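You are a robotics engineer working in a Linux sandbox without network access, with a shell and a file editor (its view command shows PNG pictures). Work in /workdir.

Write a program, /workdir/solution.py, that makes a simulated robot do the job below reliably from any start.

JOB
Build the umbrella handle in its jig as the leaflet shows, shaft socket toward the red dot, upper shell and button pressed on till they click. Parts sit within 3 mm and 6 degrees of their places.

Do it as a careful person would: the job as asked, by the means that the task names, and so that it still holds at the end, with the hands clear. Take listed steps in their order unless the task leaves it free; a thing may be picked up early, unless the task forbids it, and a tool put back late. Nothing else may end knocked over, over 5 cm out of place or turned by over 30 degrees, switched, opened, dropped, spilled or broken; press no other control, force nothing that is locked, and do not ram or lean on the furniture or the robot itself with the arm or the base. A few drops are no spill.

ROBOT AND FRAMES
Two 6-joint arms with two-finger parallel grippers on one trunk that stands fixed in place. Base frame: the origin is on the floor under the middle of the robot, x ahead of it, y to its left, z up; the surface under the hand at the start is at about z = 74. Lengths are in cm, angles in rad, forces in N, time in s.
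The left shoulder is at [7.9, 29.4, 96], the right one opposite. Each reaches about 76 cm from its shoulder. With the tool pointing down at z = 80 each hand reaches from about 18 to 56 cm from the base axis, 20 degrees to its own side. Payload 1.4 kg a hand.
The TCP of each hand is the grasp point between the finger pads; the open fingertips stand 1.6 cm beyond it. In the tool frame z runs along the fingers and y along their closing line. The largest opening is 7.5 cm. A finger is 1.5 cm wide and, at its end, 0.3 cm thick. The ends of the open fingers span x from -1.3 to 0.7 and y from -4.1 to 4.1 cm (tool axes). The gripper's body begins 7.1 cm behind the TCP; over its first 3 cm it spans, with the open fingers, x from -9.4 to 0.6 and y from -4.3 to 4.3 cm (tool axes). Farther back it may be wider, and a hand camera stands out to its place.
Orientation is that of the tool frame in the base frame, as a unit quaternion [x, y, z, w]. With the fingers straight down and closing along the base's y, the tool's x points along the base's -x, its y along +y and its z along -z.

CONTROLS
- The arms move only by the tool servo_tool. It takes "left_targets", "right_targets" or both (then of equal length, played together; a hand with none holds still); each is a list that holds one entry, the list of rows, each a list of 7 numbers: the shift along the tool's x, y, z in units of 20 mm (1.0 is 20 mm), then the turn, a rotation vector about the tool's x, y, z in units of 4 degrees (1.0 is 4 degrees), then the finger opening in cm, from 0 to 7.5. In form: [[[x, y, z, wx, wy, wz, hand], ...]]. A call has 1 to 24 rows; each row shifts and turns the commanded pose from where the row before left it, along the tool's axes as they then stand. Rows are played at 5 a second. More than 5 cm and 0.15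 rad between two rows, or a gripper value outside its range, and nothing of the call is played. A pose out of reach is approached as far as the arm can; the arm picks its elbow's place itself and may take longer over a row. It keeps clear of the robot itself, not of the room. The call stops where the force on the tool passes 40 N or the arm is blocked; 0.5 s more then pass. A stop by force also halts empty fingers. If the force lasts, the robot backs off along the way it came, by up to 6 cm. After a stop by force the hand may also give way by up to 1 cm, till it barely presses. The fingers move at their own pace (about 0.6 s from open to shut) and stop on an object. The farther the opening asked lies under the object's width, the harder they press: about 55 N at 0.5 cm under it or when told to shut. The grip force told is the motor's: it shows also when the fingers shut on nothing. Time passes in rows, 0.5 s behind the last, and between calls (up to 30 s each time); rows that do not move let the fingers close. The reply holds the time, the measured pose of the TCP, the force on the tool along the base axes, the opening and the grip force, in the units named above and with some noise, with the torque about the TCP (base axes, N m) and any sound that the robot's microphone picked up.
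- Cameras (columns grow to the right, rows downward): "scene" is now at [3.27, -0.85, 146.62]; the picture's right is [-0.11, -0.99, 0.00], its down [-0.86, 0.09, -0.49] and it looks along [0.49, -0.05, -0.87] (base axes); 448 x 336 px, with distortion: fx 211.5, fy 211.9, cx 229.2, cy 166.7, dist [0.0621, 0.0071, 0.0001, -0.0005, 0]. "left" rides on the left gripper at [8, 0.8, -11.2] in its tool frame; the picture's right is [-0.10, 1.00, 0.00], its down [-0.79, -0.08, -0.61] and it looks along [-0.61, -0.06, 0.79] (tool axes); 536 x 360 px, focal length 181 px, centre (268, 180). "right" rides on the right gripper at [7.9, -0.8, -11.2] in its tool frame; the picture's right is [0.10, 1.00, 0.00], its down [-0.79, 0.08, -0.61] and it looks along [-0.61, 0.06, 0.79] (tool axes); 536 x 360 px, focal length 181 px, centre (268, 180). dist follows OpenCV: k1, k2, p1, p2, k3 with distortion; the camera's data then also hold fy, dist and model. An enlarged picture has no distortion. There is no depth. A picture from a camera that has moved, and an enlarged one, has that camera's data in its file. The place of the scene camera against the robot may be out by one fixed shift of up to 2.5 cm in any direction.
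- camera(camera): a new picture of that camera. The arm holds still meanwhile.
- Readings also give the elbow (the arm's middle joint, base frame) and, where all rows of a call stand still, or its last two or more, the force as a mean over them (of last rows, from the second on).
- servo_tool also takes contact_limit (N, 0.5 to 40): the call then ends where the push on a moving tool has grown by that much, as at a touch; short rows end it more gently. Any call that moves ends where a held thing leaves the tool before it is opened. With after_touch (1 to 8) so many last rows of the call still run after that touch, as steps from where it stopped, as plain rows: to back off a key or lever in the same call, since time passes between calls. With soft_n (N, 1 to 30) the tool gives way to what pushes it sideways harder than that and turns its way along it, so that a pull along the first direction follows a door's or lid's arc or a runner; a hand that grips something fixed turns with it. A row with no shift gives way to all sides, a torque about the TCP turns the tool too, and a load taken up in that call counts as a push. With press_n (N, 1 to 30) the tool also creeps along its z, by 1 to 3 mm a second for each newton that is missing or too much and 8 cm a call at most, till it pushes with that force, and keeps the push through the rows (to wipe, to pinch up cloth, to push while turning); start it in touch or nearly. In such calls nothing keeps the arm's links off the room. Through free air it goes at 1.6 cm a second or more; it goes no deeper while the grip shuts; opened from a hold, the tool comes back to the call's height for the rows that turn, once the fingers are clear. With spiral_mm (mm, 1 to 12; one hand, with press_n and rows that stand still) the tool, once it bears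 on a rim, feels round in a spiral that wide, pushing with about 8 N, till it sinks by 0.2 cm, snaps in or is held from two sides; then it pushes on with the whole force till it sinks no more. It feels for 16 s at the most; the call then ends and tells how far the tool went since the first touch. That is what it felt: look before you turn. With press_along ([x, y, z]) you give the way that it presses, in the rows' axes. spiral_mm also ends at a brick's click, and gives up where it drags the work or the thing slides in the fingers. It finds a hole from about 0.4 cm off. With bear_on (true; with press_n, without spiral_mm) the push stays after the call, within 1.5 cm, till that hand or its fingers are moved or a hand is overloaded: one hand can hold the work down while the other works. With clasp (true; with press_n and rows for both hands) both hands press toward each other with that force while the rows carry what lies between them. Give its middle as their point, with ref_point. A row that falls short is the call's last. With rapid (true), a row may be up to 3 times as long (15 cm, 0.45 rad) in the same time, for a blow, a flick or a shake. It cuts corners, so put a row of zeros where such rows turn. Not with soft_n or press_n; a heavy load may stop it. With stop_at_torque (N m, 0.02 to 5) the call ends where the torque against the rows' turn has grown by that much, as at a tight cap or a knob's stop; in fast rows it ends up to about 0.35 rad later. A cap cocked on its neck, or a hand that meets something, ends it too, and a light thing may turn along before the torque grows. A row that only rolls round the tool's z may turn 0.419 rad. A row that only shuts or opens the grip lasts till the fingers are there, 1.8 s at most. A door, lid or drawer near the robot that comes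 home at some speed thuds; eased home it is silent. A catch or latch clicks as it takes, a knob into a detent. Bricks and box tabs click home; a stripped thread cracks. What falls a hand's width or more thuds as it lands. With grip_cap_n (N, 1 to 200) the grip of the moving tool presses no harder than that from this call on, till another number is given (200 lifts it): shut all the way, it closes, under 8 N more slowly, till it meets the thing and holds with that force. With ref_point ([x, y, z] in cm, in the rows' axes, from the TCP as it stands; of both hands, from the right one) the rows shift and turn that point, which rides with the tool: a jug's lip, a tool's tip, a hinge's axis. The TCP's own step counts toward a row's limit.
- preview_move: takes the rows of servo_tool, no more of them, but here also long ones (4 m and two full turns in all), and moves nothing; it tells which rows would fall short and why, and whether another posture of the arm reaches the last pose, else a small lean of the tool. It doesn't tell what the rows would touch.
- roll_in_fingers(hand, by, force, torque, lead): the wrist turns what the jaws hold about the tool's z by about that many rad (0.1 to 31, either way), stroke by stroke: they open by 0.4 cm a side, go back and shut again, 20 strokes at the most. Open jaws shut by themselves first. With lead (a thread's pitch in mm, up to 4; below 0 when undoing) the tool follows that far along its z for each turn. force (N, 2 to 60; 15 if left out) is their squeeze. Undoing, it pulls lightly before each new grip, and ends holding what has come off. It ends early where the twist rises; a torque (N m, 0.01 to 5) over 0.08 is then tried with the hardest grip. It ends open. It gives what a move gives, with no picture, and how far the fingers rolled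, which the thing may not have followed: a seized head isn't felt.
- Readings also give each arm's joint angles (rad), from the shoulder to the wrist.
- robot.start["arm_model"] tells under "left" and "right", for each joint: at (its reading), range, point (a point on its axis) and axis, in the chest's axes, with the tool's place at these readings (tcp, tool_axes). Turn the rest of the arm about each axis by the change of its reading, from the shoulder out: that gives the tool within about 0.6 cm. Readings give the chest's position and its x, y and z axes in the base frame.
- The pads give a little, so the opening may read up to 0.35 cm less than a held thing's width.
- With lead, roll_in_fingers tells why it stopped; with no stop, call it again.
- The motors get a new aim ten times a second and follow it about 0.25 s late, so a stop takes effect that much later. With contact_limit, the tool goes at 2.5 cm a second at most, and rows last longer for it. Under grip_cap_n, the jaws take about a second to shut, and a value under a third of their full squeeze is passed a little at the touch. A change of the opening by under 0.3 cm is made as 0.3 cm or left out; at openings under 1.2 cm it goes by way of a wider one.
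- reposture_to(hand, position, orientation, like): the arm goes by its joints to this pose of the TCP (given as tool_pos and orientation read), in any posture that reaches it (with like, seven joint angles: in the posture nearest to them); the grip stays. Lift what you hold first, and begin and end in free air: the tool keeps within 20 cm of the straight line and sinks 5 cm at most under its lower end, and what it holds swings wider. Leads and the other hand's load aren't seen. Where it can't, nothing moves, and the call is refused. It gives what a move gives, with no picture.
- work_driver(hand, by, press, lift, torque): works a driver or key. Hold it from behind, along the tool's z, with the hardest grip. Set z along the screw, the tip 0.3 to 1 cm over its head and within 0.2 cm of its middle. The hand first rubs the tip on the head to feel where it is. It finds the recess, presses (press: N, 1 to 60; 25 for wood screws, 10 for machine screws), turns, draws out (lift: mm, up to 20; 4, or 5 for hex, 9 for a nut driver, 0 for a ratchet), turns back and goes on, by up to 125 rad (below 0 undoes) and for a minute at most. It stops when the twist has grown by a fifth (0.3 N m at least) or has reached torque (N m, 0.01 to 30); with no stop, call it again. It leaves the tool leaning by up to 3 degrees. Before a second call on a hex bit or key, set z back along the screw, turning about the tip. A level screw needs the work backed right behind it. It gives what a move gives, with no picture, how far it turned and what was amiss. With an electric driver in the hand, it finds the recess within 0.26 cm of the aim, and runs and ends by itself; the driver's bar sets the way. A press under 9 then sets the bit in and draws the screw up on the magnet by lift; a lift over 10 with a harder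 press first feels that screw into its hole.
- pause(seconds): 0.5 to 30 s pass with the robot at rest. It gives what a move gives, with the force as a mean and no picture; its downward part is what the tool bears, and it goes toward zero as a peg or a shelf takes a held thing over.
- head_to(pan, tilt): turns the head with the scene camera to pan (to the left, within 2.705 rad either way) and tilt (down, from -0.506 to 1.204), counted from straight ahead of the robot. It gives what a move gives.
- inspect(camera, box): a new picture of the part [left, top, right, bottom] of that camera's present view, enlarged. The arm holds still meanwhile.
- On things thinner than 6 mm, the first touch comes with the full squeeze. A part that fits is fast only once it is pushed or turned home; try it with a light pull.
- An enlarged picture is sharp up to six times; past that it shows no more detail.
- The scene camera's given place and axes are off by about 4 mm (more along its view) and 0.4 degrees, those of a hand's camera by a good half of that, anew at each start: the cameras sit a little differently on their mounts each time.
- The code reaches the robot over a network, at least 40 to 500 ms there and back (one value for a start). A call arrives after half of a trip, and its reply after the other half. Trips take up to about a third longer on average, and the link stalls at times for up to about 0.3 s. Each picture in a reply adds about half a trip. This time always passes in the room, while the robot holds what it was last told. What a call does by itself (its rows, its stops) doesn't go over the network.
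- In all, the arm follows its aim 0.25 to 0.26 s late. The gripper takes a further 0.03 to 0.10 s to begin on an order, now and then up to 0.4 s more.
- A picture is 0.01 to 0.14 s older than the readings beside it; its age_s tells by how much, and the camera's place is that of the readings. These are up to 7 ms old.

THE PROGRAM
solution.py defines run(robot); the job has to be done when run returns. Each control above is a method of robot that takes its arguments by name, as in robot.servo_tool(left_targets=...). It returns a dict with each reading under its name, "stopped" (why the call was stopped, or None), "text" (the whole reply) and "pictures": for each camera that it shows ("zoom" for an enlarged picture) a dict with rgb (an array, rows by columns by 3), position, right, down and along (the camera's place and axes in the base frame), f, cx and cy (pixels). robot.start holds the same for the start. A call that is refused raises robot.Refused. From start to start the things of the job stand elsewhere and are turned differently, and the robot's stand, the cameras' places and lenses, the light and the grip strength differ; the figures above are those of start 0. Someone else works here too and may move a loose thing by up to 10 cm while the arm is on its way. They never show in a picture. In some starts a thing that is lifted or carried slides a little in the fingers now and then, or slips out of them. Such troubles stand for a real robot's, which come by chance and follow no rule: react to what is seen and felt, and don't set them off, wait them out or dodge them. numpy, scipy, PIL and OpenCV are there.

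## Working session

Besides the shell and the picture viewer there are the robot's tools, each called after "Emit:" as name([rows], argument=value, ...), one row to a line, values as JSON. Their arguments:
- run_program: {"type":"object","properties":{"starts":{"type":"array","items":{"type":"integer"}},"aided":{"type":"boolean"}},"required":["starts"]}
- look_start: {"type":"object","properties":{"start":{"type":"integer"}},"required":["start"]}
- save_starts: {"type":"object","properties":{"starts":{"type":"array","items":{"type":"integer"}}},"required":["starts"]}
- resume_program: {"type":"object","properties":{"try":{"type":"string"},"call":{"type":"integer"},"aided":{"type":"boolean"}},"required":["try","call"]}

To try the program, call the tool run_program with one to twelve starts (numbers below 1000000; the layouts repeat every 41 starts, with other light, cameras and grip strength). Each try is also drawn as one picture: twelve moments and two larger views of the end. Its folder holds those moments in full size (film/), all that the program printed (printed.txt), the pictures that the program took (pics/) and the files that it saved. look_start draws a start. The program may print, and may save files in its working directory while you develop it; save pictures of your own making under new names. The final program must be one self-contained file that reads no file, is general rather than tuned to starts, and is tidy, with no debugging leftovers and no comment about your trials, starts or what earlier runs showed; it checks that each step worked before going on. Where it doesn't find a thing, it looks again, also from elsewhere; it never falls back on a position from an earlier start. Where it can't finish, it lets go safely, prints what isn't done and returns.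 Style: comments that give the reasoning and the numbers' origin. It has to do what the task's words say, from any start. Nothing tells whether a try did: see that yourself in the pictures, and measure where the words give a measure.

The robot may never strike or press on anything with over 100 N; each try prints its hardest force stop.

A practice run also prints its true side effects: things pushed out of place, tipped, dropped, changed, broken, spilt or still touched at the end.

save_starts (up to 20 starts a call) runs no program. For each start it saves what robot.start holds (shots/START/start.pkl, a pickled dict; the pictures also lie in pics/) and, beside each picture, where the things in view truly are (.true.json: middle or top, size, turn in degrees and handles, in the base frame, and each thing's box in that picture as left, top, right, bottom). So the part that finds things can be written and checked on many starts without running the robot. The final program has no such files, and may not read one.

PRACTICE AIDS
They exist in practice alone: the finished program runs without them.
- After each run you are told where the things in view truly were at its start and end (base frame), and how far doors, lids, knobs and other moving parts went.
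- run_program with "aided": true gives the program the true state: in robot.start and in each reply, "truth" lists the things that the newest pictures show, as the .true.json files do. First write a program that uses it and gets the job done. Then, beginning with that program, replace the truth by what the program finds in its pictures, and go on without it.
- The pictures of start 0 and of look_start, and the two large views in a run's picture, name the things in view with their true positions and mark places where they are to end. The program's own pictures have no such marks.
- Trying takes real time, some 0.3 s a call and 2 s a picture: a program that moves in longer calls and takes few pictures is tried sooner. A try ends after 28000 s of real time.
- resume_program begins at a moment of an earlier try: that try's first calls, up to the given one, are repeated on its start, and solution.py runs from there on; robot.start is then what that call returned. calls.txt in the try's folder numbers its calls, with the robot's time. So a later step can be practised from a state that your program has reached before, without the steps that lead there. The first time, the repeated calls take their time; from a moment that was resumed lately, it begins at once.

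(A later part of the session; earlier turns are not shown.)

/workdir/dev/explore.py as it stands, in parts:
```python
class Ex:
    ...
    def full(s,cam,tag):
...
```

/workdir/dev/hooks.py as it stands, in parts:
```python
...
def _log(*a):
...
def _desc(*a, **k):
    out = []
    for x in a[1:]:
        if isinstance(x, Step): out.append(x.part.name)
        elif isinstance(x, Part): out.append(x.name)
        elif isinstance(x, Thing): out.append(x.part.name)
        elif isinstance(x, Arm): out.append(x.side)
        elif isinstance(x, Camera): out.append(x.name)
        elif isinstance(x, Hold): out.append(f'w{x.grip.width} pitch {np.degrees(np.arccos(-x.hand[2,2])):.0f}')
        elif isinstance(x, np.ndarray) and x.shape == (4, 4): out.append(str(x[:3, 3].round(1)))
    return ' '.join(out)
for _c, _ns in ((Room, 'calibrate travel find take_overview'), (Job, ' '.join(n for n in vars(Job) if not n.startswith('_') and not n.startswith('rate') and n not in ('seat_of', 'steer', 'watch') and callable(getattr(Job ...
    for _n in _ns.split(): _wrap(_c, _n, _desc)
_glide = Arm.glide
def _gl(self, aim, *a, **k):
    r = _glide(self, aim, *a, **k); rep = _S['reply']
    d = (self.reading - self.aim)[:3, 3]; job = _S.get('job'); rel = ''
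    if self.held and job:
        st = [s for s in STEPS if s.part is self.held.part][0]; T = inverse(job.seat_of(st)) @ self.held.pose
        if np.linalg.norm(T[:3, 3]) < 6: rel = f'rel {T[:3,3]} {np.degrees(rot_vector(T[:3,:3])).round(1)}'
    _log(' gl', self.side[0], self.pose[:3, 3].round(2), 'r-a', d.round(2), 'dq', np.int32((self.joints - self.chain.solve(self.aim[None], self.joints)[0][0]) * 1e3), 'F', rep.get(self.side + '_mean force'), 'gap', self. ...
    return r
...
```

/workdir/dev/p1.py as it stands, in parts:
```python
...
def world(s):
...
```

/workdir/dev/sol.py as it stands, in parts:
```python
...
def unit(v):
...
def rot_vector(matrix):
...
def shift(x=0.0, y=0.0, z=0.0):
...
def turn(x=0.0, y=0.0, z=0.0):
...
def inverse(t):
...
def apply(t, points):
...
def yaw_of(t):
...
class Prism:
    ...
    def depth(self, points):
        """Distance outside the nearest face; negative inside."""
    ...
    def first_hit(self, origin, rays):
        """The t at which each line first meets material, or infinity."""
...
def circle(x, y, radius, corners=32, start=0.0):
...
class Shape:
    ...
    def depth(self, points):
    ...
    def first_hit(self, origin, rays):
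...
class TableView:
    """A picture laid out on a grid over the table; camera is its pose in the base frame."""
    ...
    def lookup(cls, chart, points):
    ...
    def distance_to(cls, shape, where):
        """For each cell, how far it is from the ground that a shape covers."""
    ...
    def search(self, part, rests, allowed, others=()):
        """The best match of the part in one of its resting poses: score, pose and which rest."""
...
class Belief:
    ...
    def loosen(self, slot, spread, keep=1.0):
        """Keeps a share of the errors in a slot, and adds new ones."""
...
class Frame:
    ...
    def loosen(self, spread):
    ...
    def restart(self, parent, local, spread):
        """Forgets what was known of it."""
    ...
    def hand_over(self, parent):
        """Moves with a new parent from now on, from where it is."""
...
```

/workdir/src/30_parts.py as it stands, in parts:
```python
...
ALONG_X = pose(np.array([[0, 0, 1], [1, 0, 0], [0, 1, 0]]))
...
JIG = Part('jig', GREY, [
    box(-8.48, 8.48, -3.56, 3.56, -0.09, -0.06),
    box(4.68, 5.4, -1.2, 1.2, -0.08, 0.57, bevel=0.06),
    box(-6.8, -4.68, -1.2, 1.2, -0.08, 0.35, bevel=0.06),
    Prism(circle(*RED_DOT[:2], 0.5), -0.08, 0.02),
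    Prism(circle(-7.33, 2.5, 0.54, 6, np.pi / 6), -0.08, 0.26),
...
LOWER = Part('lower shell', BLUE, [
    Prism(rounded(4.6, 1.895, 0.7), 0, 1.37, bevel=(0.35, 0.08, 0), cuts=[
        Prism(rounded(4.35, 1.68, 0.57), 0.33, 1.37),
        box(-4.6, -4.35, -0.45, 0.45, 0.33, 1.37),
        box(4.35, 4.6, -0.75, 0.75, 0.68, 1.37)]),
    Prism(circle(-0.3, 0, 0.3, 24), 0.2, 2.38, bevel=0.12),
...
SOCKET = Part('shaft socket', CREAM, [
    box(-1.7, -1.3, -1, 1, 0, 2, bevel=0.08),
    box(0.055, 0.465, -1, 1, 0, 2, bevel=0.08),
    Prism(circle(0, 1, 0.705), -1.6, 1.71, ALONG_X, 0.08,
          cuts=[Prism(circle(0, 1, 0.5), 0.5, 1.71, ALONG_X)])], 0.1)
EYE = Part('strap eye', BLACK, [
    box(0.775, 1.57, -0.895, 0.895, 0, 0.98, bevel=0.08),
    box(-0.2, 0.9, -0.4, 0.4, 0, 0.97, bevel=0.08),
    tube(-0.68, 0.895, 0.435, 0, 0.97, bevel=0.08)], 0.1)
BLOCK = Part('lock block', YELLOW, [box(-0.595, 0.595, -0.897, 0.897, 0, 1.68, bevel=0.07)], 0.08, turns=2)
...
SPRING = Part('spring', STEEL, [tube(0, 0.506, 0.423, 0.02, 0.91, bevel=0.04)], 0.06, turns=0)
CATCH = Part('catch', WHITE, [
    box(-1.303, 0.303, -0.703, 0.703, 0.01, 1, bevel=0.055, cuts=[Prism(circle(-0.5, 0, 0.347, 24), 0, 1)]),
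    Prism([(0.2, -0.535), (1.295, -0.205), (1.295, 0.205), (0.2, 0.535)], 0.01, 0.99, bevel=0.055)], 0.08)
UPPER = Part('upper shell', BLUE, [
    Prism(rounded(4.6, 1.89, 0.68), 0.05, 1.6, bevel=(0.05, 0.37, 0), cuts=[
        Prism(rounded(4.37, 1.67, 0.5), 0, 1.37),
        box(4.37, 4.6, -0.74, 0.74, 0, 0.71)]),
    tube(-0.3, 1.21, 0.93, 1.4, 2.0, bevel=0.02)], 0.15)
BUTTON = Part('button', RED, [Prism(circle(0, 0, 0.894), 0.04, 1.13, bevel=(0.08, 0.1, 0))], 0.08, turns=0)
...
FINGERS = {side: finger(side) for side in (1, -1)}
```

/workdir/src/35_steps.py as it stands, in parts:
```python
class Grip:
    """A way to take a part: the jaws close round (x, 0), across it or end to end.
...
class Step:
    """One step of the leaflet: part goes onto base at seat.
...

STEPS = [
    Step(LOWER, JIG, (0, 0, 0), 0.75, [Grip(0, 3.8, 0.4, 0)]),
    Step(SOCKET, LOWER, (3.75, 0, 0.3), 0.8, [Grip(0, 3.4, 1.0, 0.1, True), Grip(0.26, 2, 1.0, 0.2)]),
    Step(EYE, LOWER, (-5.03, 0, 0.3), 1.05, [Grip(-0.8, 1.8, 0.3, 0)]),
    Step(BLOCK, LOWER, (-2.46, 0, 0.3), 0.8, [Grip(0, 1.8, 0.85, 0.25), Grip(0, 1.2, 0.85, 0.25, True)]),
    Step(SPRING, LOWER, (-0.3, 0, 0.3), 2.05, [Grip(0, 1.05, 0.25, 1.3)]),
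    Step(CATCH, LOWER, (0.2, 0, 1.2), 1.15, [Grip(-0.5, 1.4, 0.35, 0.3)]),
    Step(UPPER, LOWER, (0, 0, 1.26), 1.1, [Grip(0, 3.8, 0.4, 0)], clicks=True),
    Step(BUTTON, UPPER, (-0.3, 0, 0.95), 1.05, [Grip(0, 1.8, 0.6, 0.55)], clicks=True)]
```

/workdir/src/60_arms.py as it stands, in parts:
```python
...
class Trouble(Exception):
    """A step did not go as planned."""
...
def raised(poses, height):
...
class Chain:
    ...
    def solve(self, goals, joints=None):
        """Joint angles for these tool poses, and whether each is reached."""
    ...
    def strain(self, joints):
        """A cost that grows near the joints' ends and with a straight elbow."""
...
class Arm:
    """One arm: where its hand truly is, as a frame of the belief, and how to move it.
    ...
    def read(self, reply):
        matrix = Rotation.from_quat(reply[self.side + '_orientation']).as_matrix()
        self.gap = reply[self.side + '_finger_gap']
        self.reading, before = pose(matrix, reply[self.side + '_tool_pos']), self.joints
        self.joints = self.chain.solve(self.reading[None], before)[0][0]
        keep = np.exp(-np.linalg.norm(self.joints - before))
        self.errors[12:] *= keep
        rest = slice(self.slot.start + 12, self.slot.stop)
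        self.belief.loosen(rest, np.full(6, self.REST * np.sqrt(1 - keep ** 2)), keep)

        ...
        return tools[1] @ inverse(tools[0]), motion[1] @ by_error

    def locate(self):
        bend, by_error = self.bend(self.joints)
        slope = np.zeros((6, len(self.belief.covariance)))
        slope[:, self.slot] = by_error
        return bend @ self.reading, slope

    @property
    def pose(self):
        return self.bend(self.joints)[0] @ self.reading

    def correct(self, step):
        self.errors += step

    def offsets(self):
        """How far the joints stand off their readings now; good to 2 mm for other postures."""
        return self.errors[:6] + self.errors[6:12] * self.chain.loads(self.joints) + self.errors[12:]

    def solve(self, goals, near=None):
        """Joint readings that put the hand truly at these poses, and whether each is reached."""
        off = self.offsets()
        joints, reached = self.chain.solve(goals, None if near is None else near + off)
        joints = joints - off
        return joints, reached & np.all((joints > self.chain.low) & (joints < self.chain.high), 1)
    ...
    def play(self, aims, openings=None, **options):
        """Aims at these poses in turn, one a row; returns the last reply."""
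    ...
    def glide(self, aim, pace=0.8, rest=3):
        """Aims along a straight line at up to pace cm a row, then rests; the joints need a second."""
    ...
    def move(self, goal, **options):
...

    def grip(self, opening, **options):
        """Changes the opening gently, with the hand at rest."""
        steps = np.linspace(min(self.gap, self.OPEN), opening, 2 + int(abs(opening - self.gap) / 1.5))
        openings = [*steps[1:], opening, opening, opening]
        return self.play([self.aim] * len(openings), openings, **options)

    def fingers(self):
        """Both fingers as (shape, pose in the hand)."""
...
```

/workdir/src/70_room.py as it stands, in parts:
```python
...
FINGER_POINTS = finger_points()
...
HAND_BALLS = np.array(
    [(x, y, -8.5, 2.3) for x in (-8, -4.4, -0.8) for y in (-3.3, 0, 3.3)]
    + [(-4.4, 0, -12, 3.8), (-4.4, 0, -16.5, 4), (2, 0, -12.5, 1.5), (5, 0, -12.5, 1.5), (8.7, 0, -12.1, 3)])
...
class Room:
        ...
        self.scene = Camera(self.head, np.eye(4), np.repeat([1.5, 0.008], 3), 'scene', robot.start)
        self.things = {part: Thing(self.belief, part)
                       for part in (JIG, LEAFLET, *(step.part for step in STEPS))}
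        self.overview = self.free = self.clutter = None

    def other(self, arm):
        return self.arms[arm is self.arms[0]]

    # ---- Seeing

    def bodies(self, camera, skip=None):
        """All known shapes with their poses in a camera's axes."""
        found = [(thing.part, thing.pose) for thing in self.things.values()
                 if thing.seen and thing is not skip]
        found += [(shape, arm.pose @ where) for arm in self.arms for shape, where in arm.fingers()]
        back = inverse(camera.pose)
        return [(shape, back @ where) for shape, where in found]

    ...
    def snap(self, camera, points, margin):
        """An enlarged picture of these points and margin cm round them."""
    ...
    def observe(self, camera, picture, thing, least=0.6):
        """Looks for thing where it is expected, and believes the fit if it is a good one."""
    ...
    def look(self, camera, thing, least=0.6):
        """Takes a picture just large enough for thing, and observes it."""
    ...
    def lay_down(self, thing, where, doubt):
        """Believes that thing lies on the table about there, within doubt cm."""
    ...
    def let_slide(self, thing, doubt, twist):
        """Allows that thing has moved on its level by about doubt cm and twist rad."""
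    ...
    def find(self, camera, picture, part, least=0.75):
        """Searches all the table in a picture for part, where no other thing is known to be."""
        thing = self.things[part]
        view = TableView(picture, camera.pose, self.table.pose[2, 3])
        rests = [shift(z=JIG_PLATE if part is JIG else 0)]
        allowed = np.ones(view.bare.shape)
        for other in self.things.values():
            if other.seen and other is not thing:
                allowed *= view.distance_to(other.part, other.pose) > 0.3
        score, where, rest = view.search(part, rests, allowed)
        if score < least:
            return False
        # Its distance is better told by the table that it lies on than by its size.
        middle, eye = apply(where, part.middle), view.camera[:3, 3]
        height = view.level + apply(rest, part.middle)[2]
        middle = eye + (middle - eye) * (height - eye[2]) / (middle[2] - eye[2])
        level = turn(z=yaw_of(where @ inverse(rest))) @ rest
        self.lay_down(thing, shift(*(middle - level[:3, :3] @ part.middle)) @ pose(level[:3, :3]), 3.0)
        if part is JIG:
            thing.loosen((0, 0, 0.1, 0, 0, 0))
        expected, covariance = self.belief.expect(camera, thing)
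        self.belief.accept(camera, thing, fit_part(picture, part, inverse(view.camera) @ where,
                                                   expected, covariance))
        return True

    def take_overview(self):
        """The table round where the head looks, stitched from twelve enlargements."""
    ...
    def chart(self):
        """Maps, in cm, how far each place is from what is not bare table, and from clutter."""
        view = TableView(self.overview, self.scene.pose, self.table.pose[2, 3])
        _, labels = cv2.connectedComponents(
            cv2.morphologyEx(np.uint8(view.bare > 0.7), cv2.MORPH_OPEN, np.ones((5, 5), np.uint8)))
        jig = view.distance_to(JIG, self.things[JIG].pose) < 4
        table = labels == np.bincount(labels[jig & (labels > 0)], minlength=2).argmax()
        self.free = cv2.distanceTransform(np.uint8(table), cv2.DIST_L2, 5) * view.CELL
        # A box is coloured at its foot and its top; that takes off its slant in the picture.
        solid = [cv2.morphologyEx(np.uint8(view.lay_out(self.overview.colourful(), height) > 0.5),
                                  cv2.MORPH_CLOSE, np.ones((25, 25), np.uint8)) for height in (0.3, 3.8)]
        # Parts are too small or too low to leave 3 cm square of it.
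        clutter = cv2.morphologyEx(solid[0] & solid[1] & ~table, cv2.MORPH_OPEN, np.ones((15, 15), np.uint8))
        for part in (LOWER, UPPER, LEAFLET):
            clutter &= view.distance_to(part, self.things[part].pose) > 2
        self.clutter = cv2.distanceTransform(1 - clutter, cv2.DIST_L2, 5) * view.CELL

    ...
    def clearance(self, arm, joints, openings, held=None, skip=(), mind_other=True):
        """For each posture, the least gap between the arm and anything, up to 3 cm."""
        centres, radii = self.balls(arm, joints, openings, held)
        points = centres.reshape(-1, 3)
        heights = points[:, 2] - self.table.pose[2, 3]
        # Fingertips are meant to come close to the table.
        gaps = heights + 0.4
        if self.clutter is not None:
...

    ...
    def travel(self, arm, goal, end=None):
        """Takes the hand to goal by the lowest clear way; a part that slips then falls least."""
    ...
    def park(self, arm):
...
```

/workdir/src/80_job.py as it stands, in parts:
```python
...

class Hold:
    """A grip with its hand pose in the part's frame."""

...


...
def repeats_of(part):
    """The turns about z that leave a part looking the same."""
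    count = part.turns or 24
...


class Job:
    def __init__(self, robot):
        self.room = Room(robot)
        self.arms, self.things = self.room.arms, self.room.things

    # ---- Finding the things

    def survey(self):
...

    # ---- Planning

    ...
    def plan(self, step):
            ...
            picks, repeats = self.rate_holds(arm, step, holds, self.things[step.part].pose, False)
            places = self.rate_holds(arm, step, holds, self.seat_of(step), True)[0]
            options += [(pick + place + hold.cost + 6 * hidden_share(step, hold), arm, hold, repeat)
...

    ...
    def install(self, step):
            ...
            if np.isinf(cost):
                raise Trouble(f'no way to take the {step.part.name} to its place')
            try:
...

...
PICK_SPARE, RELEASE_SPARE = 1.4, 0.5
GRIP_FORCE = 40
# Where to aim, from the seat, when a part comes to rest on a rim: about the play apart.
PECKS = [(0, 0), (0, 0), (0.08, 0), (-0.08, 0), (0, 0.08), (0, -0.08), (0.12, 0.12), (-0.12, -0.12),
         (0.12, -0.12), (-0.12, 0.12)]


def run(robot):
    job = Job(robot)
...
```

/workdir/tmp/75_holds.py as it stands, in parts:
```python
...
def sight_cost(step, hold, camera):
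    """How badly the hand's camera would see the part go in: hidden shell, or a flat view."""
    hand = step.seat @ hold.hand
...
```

```bash
cd /workdir; cat >> src/35_steps.py <<'P'


def diameters(centre, width, frame=np.eye(4), count=8):
    """The pinches across something round, whose axis is the frame's z."""
    return [(centre, frame[:3, :3] @ (np.cos(a), np.sin(a), 0), width) for a in np.arange(count) * np.pi / count]


# Where else a part can be pinched to fetch or right it: middle, closing line and width.
X, Y, Z = np.eye(3)
PINCHES = {
    LOWER: [((x, 0, 0.85), Y, 3.8) for x in (-3, -1.5, 0, 1.5, 3)] + diameters((-0.3, 0, 2.05), 0.6),
    SOCKET: [((x, 0, 1), line, 2) for x in (-1.5, 0.26) for line in (Y, Z)] + [((0, 0, 1), X, 3.4)]
            + diameters((1.15, 0, 1), 1.4, ALONG_X, 6),
    EYE: [((1.17, 0, 0.5), Y, 1.8), ((0, 0, 0.5), X, 3.15)] + diameters((-0.68, 0, 0.5), 1.8),
    BLOCK: [((0, 0, z), line, width) for z in (0.85, 1.2) for line, width in ((X, 1.2), (Y, 1.8))],
    SPRING: diameters((0, 0, 0.45), 1.05, count=16),
    CATCH: [((-0.5, 0, 0.5), Y, 1.4), ((0, 0, 0.5), X, 2.6)],
    UPPER: [((x, 0, 0.8), Y, 3.8) for x in (-3, -1.5, 0, 1.5, 3)] + diameters((-0.3, 0, 1.9), 2.42),
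    BUTTON: diameters((0, 0, 0.6), 1.8, count=16)}
P
python - <<'P'
s=open('/workdir/src/35_steps.py').read()
s=s[:s.index("STEPS = [")]+'''STEPS = [
    Step(LOWER, JIG, (0, 0, 0), 0.75, [Grip(0, 3.8, 0.4, 0)]),
    Step(SOCKET, LOWER, (3.75, 0, 0.33), 0.8, [Grip(0, 3.4, 1.0, 0.1, True), Grip(0.26, 2, 1.05, 0.2)]),
    Step(EYE, LOWER, (-5.03, 0, 0.33), 1.05, [Grip(-0.8, 1.8, 0.3, 0)]),
    Step(BLOCK, LOWER, (-2.46, 0, 0.33), 0.8, [Grip(0, 1.8, 0.9, 0.25), Grip(0, 1.2, 0.9, 0.25, True)]),
    Step(SPRING, LOWER, (-0.3, 0, 0.33), 2.05, [Grip(0, 1.05, 0.25, 1.3)]),
    Step(CATCH, LOWER, (0.2, 0, 1.23), 1.15, [Grip(-0.5, 1.4, 0.35, 0.3)]),
    Step(UPPER, LOWER, (0, 0, 1.33), 0.7, [Grip(0, 3.8, 0.4, 0)], clicks=True),
    Step(BUTTON, UPPER, (-0.3, 0, 0.95), 1.05, [Grip(0, 1.8, 0.6, 0.6)], clicks=True)]
'''+s[s.index("\n\ndef diameters"):]
open('/workdir/src/35_steps.py','w').write(s)
P
cat > src/75_plans.py <<'P'
# ----------------------------------------------------------------------------
# Plans: which arm takes a part and how, and whether it needs a stop on the way
# ----------------------------------------------------------------------------

# How much wider than a part the fingers open to take it, and at least to let it go.
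PICK_SPARE, RELEASE_SPARE = 1.4, 0.5
# The gripper's body meets the table when it leans beyond -25 degrees, its camera beyond 48.
PITCHES = np.radians(np.arange(-20, 46, 5))
# In the planner's costs, 1 is a mild drawback and 10 is barely possible.
STOP_COST = 5


class Hold:
    """An arm's hand on a part: its pose, the pinch's middle and the way out, in the part's frame."""

    def __init__(self, cost, arm, hand, centre, width, back, grip=None):
        self.cost, self.arm, self.hand = cost, arm, hand
        self.centre, self.width, self.back, self.grip = centre, width, back, grip


def repeats_of(part):
    """The turns about z that leave a part looking the same."""
    count = part.turns or 24
    return np.array([turn(z=2 * np.pi * i / count) for i in range(count)])


def sight_cost(step, hold):
    """How badly the hand's camera would see the part go in: hidden shell, or a flat view."""
    hand, camera = step.seat @ hold.hand, hold.arm.camera.local[:3, 3]
    points = apply(inverse(hand), LOWER.point[::20])
    hits = [shape.first_hit(camera - Y * side * hold.width / 2, points - camera)
            for side, shape in FINGERS.items()]
    # Distance is what a camera tells worst; from above, that error does no harm.
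    flat = np.linalg.norm(unit(hand[:3, :3] @ camera)[:2])
    return 4 * np.mean(np.min(hits, 0) < 1) + 4 * flat ** 2


def finger_skin(hands, openings):
    """Points on both fingers for each of these hand poses."""
    wide = np.broadcast_to(openings, len(hands))[:, None, None] * Y / 2
    points = np.concatenate([(FINGER_POINTS + wide) * (1, side, 1) for side in (1, -1)], 1)
    return points @ hands[:, :3, :3].transpose(0, 2, 1) + hands[:, None, :3, 3]


def headroom(hands, openings):
    """The z of the lowest point of the fingers and the hand's body for each hand pose."""
    balls = hands[:, 2, :3] @ HAND_BALLS[:, :3].T + hands[:, 2, 3:] - HAND_BALLS[:, 3] + 0.3
    return np.minimum(finger_skin(hands, openings)[..., 2].min(1), balls.min(1))


def least_lean(part, hand, width):
    """The part's pose on a table, as upright as this hand on it allows, and its lean in rad.

    Let go at up to 25 degrees, even the block still falls on its foot: it tips at 35.
    """
    for lean in np.radians([0, 8, 16, 25]):
        turns = np.array([turn(*lean * np.array([x, y, 0])) for x, y in circle(0, 0, 1, 16)])
        turns[:, 2, 3] = -(turns[:, 2, :3] @ part.corners.T).min(1)
        room = headroom(turns @ hand, width + RELEASE_SPARE)
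        if room.max() > 0.1:
            return turns[room.argmax()], lean
    return None, np.inf


class Planner:
    def __init__(self, room):
        self.room, self.chance = room, np.random.default_rng(0)

    def rate(self, arm, hands, openings, skip):
        """The cost of each hand pose; infinite if it cannot be had."""
        joints, reached = arm.solve(hands)
        costs = np.full(len(hands), np.inf)
        if reached.any():
            reached[reached] = arm.solve(raised(hands[reached], 3.0), joints[reached])[1]
        if reached.any():
            openings = np.broadcast_to(openings, len(hands))[reached]
            gaps = self.room.clearance(arm, joints[reached], openings, skip=skip, mind_other=False)
            costs[reached] = np.where(gaps > 0.03, arm.chain.strain(joints[reached])
                                      + 8 * np.maximum(0, 0.6 - gaps), np.inf)
        return costs

    def holds(self, step, where, placing):
        """For each arm, grip, side and pitch, the best hold on the part at where."""
        repeats, found = repeats_of(step.part), []
        flips = (0, np.pi) if step.part.turns == 1 else (0,)
        for arm, grip in itertools.product(self.room.arms, step.grips):
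            kinds = list(itertools.product(flips, PITCHES))
            hands = np.array([repeats @ grip.hand(*kind) for kind in kinds])
            costs = self.rate(arm, raised(where @ hands.reshape(-1, 4, 4), grip.lift * placing),
                              grip.width + (RELEASE_SPARE if placing else PICK_SPARE),
                              [self.room.things[step.part]]).reshape(len(kinds), -1)
            for (_, pitch), row, choices in zip(kinds, costs, hands):
                # Leaning by 15 degrees sets the pads squarest on a part.
                found.append(Hold(row.min() + 2 * (pitch - 0.26) ** 2, arm, choices[row.argmin()],
                                  (grip.x, 0, step.part.middle[2]), grip.width, Z, grip))
        return found

    def loose_holds(self, arm, thing, count=16000):
        """Holds that will do to fetch a far, leaning or tumbled part, found by random trial."""
        part, chance = thing.part, self.chance
        picks = chance.integers(len(PINCHES[part]), size=count)
        centres, lines, widths = (np.array(column)[picks] for column in zip(*PINCHES[part]))
        # Half of the trials point away from the shoulder, as the arm reaches farthest so.
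        bearing = np.arctan2(*(thing.pose[:2, 3] - arm.chain.foot)[::-1])
        bearing = bearing + chance.normal(size=count) * chance.choice([0.25, 1.5], count)
        lean = 1.15 * chance.random(count) ** 0.7
        along = np.c_[np.sin(lean) * np.cos(bearing), np.sin(lean) * np.sin(bearing), -np.cos(lean)]
        along = along @ thing.pose[:3, :3]
        closing = (lines + chance.normal(0, 0.1, (count, 3))) * chance.choice([1, -1], (count, 1))
        across = unit(np.cross(closing, along))
        closing = np.cross(along, across)
        askew = np.arccos(np.abs(np.sum(closing * lines, 1)).clip(0, 1))
        # The spot of the pad that meets the pinch, and how far that is from the pad's rim.
        pad_x, pad_z = chance.uniform(-0.5, 0.4, count), chance.uniform(0.8, 1.4, count)
        margin = np.min([0.6 - pad_x, 1.6 - pad_z, 0.7 * (pad_x - pad_z + 2.06)], 0)
        hands = np.tile(np.eye(4), (count, 1, 1))
        hands[:, :3] = np.stack([across, closing, along,
                                 centres - pad_x[:, None] * across - pad_z[:, None] * along], 2)
        costs = 1 + 12 * askew + 12 * np.maximum(0, 0.5 - margin)
        good = np.flatnonzero((askew < 0.5) & (margin > 0.19))
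        good = good[headroom(thing.pose @ hands[good], widths[good] + PICK_SPARE) > self.room.level + 0.12]
        costs[good] += self.rate(arm, thing.pose @ hands[good], widths[good] + PICK_SPARE, [thing])
        found = []
        for i in good[np.argsort(costs[good])[:300]]:
            # The open fingers must pass the part, and the pinch be the first that they close on.
            coming = finger_skin(hands[i] @ np.array([shift(z=-back) for back in (0, 0.7, 1.5, 3)]),
                                 widths[i] + PICK_SPARE)
            shut = finger_skin(hands[i][None], widths[i] + 0.2 + 2 * askew[i])
            if part.depth(coming.reshape(-1, 3)).min() > 0.15 and part.depth(shut[0]).min() > 0:
                cost = costs[i] + 6 * least_lean(part, hands[i], widths[i])[1]
                found.append(Hold(cost, arm, hands[i], centres[i], widths[i], -along[i]))
        return found

    def best_stop(self, step, hold, hand, onward):
        """Where to set the part down from this hand on it, for one of the onward holds to take it up.

        Returns the cost and the part's pose there.
        """
        room, part, thing = self.room, step.part, self.room.things[step.part]
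        stance, lean = least_lean(part, hand, hold.width)
        places = TableView.GRID[::20, ::20].reshape(-1, 2)
        places = places[TableView.lookup(room.free, places) > part.radius + 1]
        for other in room.things.values():
            if other.seen and other is not thing:
                places = places[TableView.lookup(TableView.distance_to(other.part, other.pose), places)
                                > part.radius + 1.5]
        if np.isinf(lean) or not len(places):
            return np.inf, None
        detours = sum(np.linalg.norm(places - each.pose[:2, 3], axis=1) for each in (thing, room.things[JIG]))
        spots = np.array([shift(*places[i], room.level) @ turn(z=yaw) for i in np.argsort(detours)[:60]
                          for yaw in np.radians(np.arange(0, 360, 20))])
        costs = self.rate(hold.arm, spots @ stance @ hand, hold.width + PICK_SPARE, [thing])
        later = np.min([each.cost + self.rate(each.arm, spots @ each.hand, each.width + PICK_SPARE, [thing])
                        for each in onward], 0)
        # It can be taken up by any of its like sides.
        later = later.reshape(len(spots) // 18, part.turns or 18, -1)
        costs += np.broadcast_to(later.min(1, keepdims=True), later.shape).ravel()
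        costs += 0.02 * np.repeat(np.sort(detours)[:60], 18)
        return costs.min(), spots[costs.argmin()] @ stance

    def seating_holds(self, step):
        holds = self.holds(step, self.room.seat_of(step), True)
        for hold in holds:
            hold.cost += sight_cost(step, hold)
        return holds

    @staticmethod
    def best_few(holds):
        """The cheapest hold for each arm, width and side of the part; three at the most."""
        kinds = {}
        for hold in sorted(holds, key=lambda hold: hold.cost):
            if np.isfinite(hold.cost):
                kinds.setdefault((hold.arm, hold.width, hold.hand[0, 0] + hold.hand[1, 0] > 0), hold)
        return list(kinds.values())[:3]

    def plan(self, step):
        """The hold to take the part with, and the holds to go on with if it needs a stop."""
        thing = self.room.things[step.part]
        picks, places = self.holds(step, thing.pose, False), self.seating_holds(step)
        pick, place = min(zip(picks, places), key=lambda pair: pair[0].cost + pair[1].cost)
        best, onward = (pick.cost + place.cost, pick, None), self.best_few(places)
        if min(hold.cost for hold in picks) > 5:
            picks += [hold for arm in self.room.arms for hold in self.loose_holds(arm, thing)]
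        for hold in self.best_few(picks) if onward else ():
            if hold.cost + STOP_COST + onward[0].cost < best[0]:
                cost = hold.cost + STOP_COST + self.best_stop(step, hold, hold.hand, onward)[0]
                best = min(best, (cost, hold, onward), key=lambda option: option[0])
        if np.isinf(best[0]):
            raise Trouble(f'no way to take the {step.part.name} to its place')
        return best[1:]
P
python - <<'P'
s=open('/workdir/src/35_steps.py').read()
open('/workdir/src/35_steps.py','w').write(s)
s=open('/workdir/src/70_room.py').read()
s=s.replace('''    # ---- Seeing
''','''    @property
    def level(self):
        return self.table.pose[2, 3]

    def seat_of(self, step):
        return self.things[step.base].pose @ step.seat

    # ---- Seeing
''').replace("camera.pose, self.table.pose[2, 3])","camera.pose, self.level)").replace("self.scene.pose, self.table.pose[2, 3])","self.scene.pose, self.level)").replace("points[:, 2] - self.table.pose[2, 3]","points[:, 2] - self.level")
open('/workdir/src/70_room.py','w').write(s)
s=open('/workdir/src/60_arms.py').read()
s=s.replace("keep = np.exp(-np.linalg.norm(self.joints - before))","# Even the least move takes up the gears' play anew.\n        keep = 0.95 * np.exp(-np.linalg.norm(self.joints - before))")
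s=s.replace('''    def grip(self, opening''','''    def rise(self, height):
        """Lifts the hand straight. The shoulder starts late, which would draw it 2 mm inward."""
        outward = unit(self.reading[:2, 3] - self.chain.foot)
        self.play([shift(*0.2 * outward, 0.5) @ self.aim])
        self.glide(raised(self.aim, height), pace=0.6)

    def grip(self, opening''')
open('/workdir/src/60_arms.py','w').write(s)
P
python - <<'P'
s=open('/workdir/src/80_job.py').read()
a=s.index("class Hold:"); b=s.index("class Job:"); c=s.index("    # ---- Planning")
s=s[:a]+'''GRIP_FORCE = 40
# Where to aim when a part has come to rest on a rim: along and across the
# camera's line of sight, which is the less certain way, about the play apart.
PECKS = [(0, 0), (0.1, 0), (-0.1, 0), (0.2, 0), (-0.2, 0), (0, 0.1), (0, -0.1)]


'''+s[b:c].replace("self.arms, self.things = self.room.arms, self.room.things","self.arms, self.things = self.room.arms, self.room.things\n        self.planner = Planner(self.room)")+'''    def search(self, part, arm):
        room, thing = self.room, self.things[part]
        around = thing.pose[:3, 3] + np.c_[circle(0, 0, 10, 8), np.zeros(8)]
        thing.seen = False
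        picture = room.snap(arm.camera, around, part.radius)
        if picture is not None and room.find(arm.camera, picture, part):
            return
        for each in self.arms:
            room.park(each)
        room.take_overview()
        if not room.find(room.scene, room.overview, part):
            raise Trouble(f'the {part.name} is not in sight')
        room.chart()

    # ---- Handling

    def pick(self, thing, hold):
        room, arm, name = self.room, hold.arm, thing.part.name

        def goal(back=0.0):
            return thing.pose @ shift(*back * hold.back) @ hold.hand

        room.park(room.other(arm))
        room.travel(arm, goal(4.0))
        arm.grip(hold.width + PICK_SPARE)
        room.let_slide(thing, 0.2, 0.05)
        for back in (2.0, 0.2):
            if not room.look(arm.camera, thing, 0.65):
                raise Trouble(f'the {name} is not where it was')
            arm.move(goal(back), pace=0.5)
        for _ in range(5):
            room.look(arm.camera, thing)
            miss = (goal() - arm.pose)[:3, 3]
            if np.all(np.abs(miss) < (0.13, 0.13, 0.08)):
                break
            arm.glide(shift(*0.8 * miss) @ arm.aim)
        arm.grip(max(hold.width - 1.0, 0), grip_cap_n=GRIP_FORCE)
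        if not -0.4 < arm.gap - hold.width < (0.2 if hold.grip else 0.9):
            raise Trouble(f'the fingers did not close on the {name}')
        thing.hand_over(arm)
        arm.held = thing
        # The jaws have drawn it to their middle and may have turned it.
        thing.local = shift(y=-apply(thing.local, hold.centre)[1]) @ thing.local
        thing.loosen(np.repeat((0.05, 0.03) if hold.grip else (0.15, 0.15), 3))
        arm.rise(1.5)
        self.check_hold(arm)

    def check_hold(self, arm):
        """Measures how the part sits in the fingers; it may have slid since the last look."""
        for doubt in (0.02, 0.15, 0.3):
            arm.held.loosen(np.repeat((doubt, 0.7 * doubt), 3))
            if self.room.look(arm.camera, arm.held, 0.68):
                return
        raise Trouble(f'the {arm.held.part.name} does not show in the fingers')

    def let_go(self, arm, width):
        """Opens the fingers as wide as there is room for, and lifts the hand off."""
        openings = width + np.array([RELEASE_SPARE, 0.8, 1.1, PICK_SPARE])
        gaps = self.room.clearance(arm, np.tile(arm.joints, (4, 1)), openings, mind_other=False)
        arm.grip(openings[np.flatnonzero(gaps >= min(gaps[0], 0.15))[-1]])
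        arm.held = None
        arm.rise(3.0)

    def set_down(self, step, hold, onward):
        """Puts the part on bare table, where one of the onward holds can take it."""
        room, arm, thing = self.room, hold.arm, self.things[step.part]
        cost, spot = self.planner.best_stop(step, hold, inverse(thing.local), onward)
        if np.isinf(cost):
            raise Trouble(f'no place to set the {step.part.name} down')
        room.travel(arm, raised(spot, 1.5) @ inverse(thing.local))
        self.check_hold(arm)
        stance = least_lean(step.part, inverse(thing.local), hold.width)[0]
        upright = shift(*spot[:2, 3], room.level) @ turn(z=yaw_of(spot))
        if stance is not None:
            spot = upright @ stance
        arm.move(raised(spot, 0.7) @ inverse(thing.local), pace=0.5)
        self.lower(arm, lambda: raised(spot, -0.15) @ inverse(thing.local), 0.4)
        upright[:2, 3] = thing.pose[:2, 3]
        self.let_go(arm, hold.width)
        room.lay_down(thing, upright, 0.3)

    def watch(self, arm, step):
        """Measures the step's part against its base, both in one picture."""
        room, thing, base = self.room, self.things[step.part], self.things[step.base]
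        points = np.vstack([apply(each.pose, each.part.corners) for each in (thing, self.things[LOWER])])
        picture = room.snap(arm.camera, points, 0.4)
        return room.observe(arm.camera, picture, base, 0.5) & room.observe(arm.camera, picture, thing)

    def seating(self, step, hold):
        """The part's turn and the height to let go at that suit how it sits in the fingers."""
        thing = self.things[step.part]
        options = list(itertools.product(repeats_of(step.part), (0, 0.1, 0.2, 0.3)))
        hands = np.array([self.room.seat_of(step) @ shift(z=hold.grip.lift + more) @ repeat @ inverse(thing.local)
                          for repeat, more in options])
        costs = self.planner.rate(hold.arm, hands, hold.width + RELEASE_SPARE, [thing])
        costs += [10 * more for _, more in options]
        if np.isinf(costs.min()):
            raise Trouble(f'the {step.part.name} sits too badly in the fingers')
        repeat, more = options[costs.argmin()]
        return repeat, hold.grip.lift + more

    def place(self, step, hold):
        room, arm, thing, base = self.room, hold.arm, self.things[step.part], self.things[step.base]

        def goal(height, aside=np.zeros(2)):
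            return shift(*aside) @ room.seat_of(step) @ shift(z=height) @ repeat @ inverse(thing.local)

        repeat, lift = self.seating(step, hold)
        room.travel(arm, goal(step.entry + 1.6))
        self.check_hold(arm)
        repeat, lift = self.seating(step, hold)
        room.look(arm.camera, self.things[JIG])
        sight = turn(z=np.arctan2(*(thing.pose - arm.camera.pose)[1::-1, 3]))[:2, :2]
        for peck in PECKS:
            self.watch(arm, step)
            arm.move(goal(step.entry + 0.55, sight @ peck), pace=0.4)
            if self.lower(arm, lambda: goal(lift, sight @ peck), step.entry - lift,
                          lambda: self.watch(arm, step), sight):
                break
            # The touch may have moved the part in the fingers, and the shell in its play.
            arm.rise(0.9)
            self.check_hold(arm)
            if step.base is not JIG:
                room.let_slide(self.things[LOWER], 0.05, 0.01)
        else:
            raise Trouble(f'the {step.part.name} does not go in')
        self.watch(arm, step)
        if step.clicks:
            self.press(arm)
        self.let_go(arm, hold.width)
        thing.restart(base, step.seat @ repeat, (0.08, 0.08, 0.15, 0.04, 0.04, 0.04))
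        room.look(arm.camera, self.things[JIG])
        self.watch(arm, step)

    def lower(self, arm, goal, entry, watch=None, sight=None):
        """Lowers the hand onto goal() in short steps; false if something holds it up.

        From entry cm over the goal on, the part may touch what it has to pass.
        """
        lags, waits = [(arm.reading - arm.aim)[2, 3]], 0
        for _ in range(40):
            if watch and (arm.pose - goal())[2, 3] > entry:
                watch()
            miss, twist = (goal() - arm.pose)[:3, 3], rot_vector(arm.pose[:3, :3].T @ goal()[:3, :3])
            above, lag = -miss[2] - entry, (arm.reading - arm.aim)[:3, 3]
            if miss[2] > -0.08:
                return True
            if above > 0.05:
                lags.append(lag[2])
            # Each millimetre of lag beyond that in free air is a push of about 0.5 N.
            elif lag[2] > np.median(lags) + (0.45 if above > -0.35 else 0.8):
                if miss[2] > -0.25 or sight is None:
                    return miss[2] > -0.25
                if not self.sweep(arm, sight):
                    return False
                sight = None
                continue
            aside = 0.6 * miss[:2]
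            # Against a wall the aim would run away, and the part would bind.
            aside[(np.abs(lag[:2]) > 0.5) & (aside * lag[:2] < 0)] = 0
            waiting = 0 < above < 0.3 and np.linalg.norm(miss[:2]) > 0.08 and waits < 4
            waits += waiting
            down = 0.0 if waiting else min(0.22 if above > -0.35 else 0.3, 0.05 - miss[2])
            arm.glide(shift(*aside, -down) @ arm.aim @ turn(*0.4 * twist * (above > 0)), rest=2)
        return False

    @staticmethod
    def sweep(arm, sight):
        """Rubs the part lightly over the rim that it rests on; true if it sinks in.

        The aim swings by up to 7 mm, of which the soft arm passes on about half.
        """
        height, middle = arm.reading[2, 3], raised(arm.aim, 0.25)
        for size in (0.45, 0.7):
            angles = np.arange(1, 19) * 2 * np.pi / 9
            asides = size * np.c_[np.sin(angles), 0.6 * np.sin(1.5 * angles)] @ sight.T
            arm.play([shift(*aside) @ middle for aside in asides] + [middle] * 2)
            if arm.reading[2, 3] < height - 0.2:
                return True
        return False

    def press(self, arm):
        down = -arm.pose[2, :3]
        for force in (8, 16, 24, 30):
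            reply = arm.play([arm.aim] * 10, press_n=force, press_along=[float(v) for v in down])
            if 'click' in reply['text']:
                return True

    def install(self, step):
        thing = self.things[step.part]
        for attempt in range(5):
            hold, onward = self.planner.plan(step)
            try:
                self.pick(thing, hold)
            except Trouble:
                hold.arm.grip(hold.width + PICK_SPARE)
                hold.arm.rise(3.0)
                self.search(step.part, hold.arm)
                continue
            if onward:
                self.set_down(step, hold, onward)
            else:
                return self.place(step, hold)


def run(robot):
    job = Job(robot)
    job.survey()
    for step in STEPS:
        job.install(step)
'''
open('/workdir/src/80_job.py','w').write(s)
h=open('/workdir/dev/hooks.py').read()
h=h.replace("self.seat_of(step)","self.room.seat_of(step)").replace("job.seat_of(st)","job.room.seat_of(st)").replace("f'w{x.grip.width} pitch {np.degrees(np.arccos(-x.hand[2,2])):.0f}'","f'{x.arm.side} w{x.width} {\"grip\" if x.grip else \"LOOSE\"} pitch {np.degrees(np.arctan2(-x.hand[2,0],-x.hand[2,2])):.0f} cost {x.cost:.1f}'")
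h=h.replace("'steer', 'watch')","'steer', 'watch', 'sweep', 'seating', 'check_hold')").replace("(Room, 'calibrate travel find take_overview'),","(Room, 'calibrate travel find take_overview'), (Planner, 'plan'),")
h=h.replace("_glide = Arm.glide","""_sweep = Job.sweep
def _sw(arm, sight):
    z = arm.reading[2, 3]; r = _sweep(arm, sight); _log('   sweep', r, round(arm.reading[2, 3] - z, 2)); return r
Job.sweep = staticmethod(_sw)
_glide = Arm.glide""")
open('/workdir/dev/hooks.py','w').write(h)
P
./mk.sh; cd dev; cat > p3.py <<'P'
from p1 import *
for s,p in ((5,BLOCK),(9,UPPER),(17,BLOCK),(17,CATCH),(22,UPPER),(25,BUTTON),(28,EYE),(32,UPPER),(34,EYE),(37,SOCKET),(39,UPPER)):
    job=world(s); th=job.things[p]; t0=time.time()
    H=sorted([h for a in job.arms for h in job.planner.loose_holds(a,th) if np.isfinite(h.cost)],key=lambda h:h.cost)
    if not H: print(s,p.name,'none'); continue
    h=H[0]; W=th.pose@h.hand
    print(s,p.name,len(H),f'cost {h.cost:.1f} {h.arm.side} w{h.width} c{h.centre} lean {np.degrees(np.arccos(-W[2,2])):.0f} bank {np.degrees(np.arcsin(W[2,1])):.0f} pad',apply(inverse(h.hand),h.centre),'elbow',h.arm.solve(W[None])[0][0,2].round(2),round(time.time()-t0,1))
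P
python p3.py
```

```text
1873 lines
5 lock block 130 cost 3.8 left w1.2 c[0.  0.  1.2] lean 50 bank 2 pad [-0.175 -0.     1.17 ] elbow 0.87 2.2
9 upper shell none
17 lock block 7 cost 9.0 left w1.2 c[0.  0.  1.2] lean 48 bank 20 pad [ 0.212 -0.     1.177] elbow 0.61 2.0
17 catch 3 cost 5.3 left w2.6 c[0.  0.  0.5] lean 27 bank 0 pad [0.289 0.    1.394] elbow 0.97 0.7
22 upper shell 1 cost 4.5 right w3.8 c[3.  0.  0.8] lean 24 bank 4 pad [-0.297  0.     1.246] elbow 0.76 3.1
25 button none
28 strap eye none
32 upper shell none
34 strap eye none
37 shaft socket none
39 upper shell none
```

```bash
cd /workdir; ls; wc -l src/*.py dev/*.py; cat build.sh mk.sh lg.sh
```

```text
bak
build.sh
dev
lg.sh
log.txt
mk.sh
mont.py
ov
pics
runs
shots
solution.py
src
start0
tmp
     8 src/00_header.py
    69 src/10_geometry.py
   150 src/20_shapes.py
   113 src/30_parts.py
    63 src/35_steps.py
   352 src/40_vision.py
    84 src/50_belief.py
   241 src/60_arms.py
   332 src/70_room.py
   190 src/75_plans.py
   261 src/80_job.py
     9 dev/b1.py
     9 dev/b2.py
   119 dev/ba.py
    99 dev/ba2.py
    45 dev/base0.py
    20 dev/big.py
    11 dev/ev.py
    37 dev/explore.py
    16 dev/f1.py
    14 dev/f2.py
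    10 dev/f3.py
    13 dev/f4.py
     7 dev/f5.py
    56 dev/f6.py
   137 dev/hooks.py
    22 dev/hy.py
    14 dev/j1.py
    16 dev/j2.py
     9 dev/j3.py
     7 dev/j4.py
     7 dev/k1.py
    92 dev/lib.py
    12 dev/m1.py
    25 dev/m2.py
    40 dev/m3.py
     9 dev/m4.py
    14 dev/m5.py
    17 dev/m6.py
    29 dev/m7.py
    21 dev/mock.py
     9 dev/ov.py
    28 dev/p1.py
    18 dev/p2.py
     7 dev/p3.py
    12 dev/plot.py
    23 dev/shapes_dev.py
  1873 dev/sol.py
    22 dev/t.py
     8 dev/util.py
    14 dev/v1.py
    19 dev/v2.py
    12 dev/v3.py
    23 dev/x1.py
    29 dev/x2.py
    12 dev/x3.py
    27 dev/x_joints.py
     5 dev/z.py
  4940 total
#!/bin/sh
cd /workdir; python - <<'P'
import glob
s='\n'.join(open(f).read().rstrip('\n')+'\n\n' for f in sorted(glob.glob('src/*.py'))).rstrip('\n')+'\n'
compile(s,'solution','exec'); open('dev/sol.py','w').write(s); print(len(s.splitlines()),'lines')
P
#!/bin/sh
# dev build: solution.py = program + hooks + optional extra
cd /workdir; ./build.sh && cat dev/sol.py dev/hooks.py $1 > solution.py && python -c "import solution"
#!/bin/sh
# lg.sh RUN from-regex nlines [grep -v pattern]
d=$(ls -d /workdir/runs/$1* | tail -1)
awk "/$2/,0" $d/log.txt | grep -v -E "${4:-XXXX}" | sed -E 's/dq \[[^]]*\]//; s/  */ /g; s/\[ /[/g; s/ \]/]/g; s/([0-9]\.[0-9][0-9])[0-9]/\1/g; s/0\./\./g; s/ share / sh /' | cut -c1-170 | head -${3:-60}
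```

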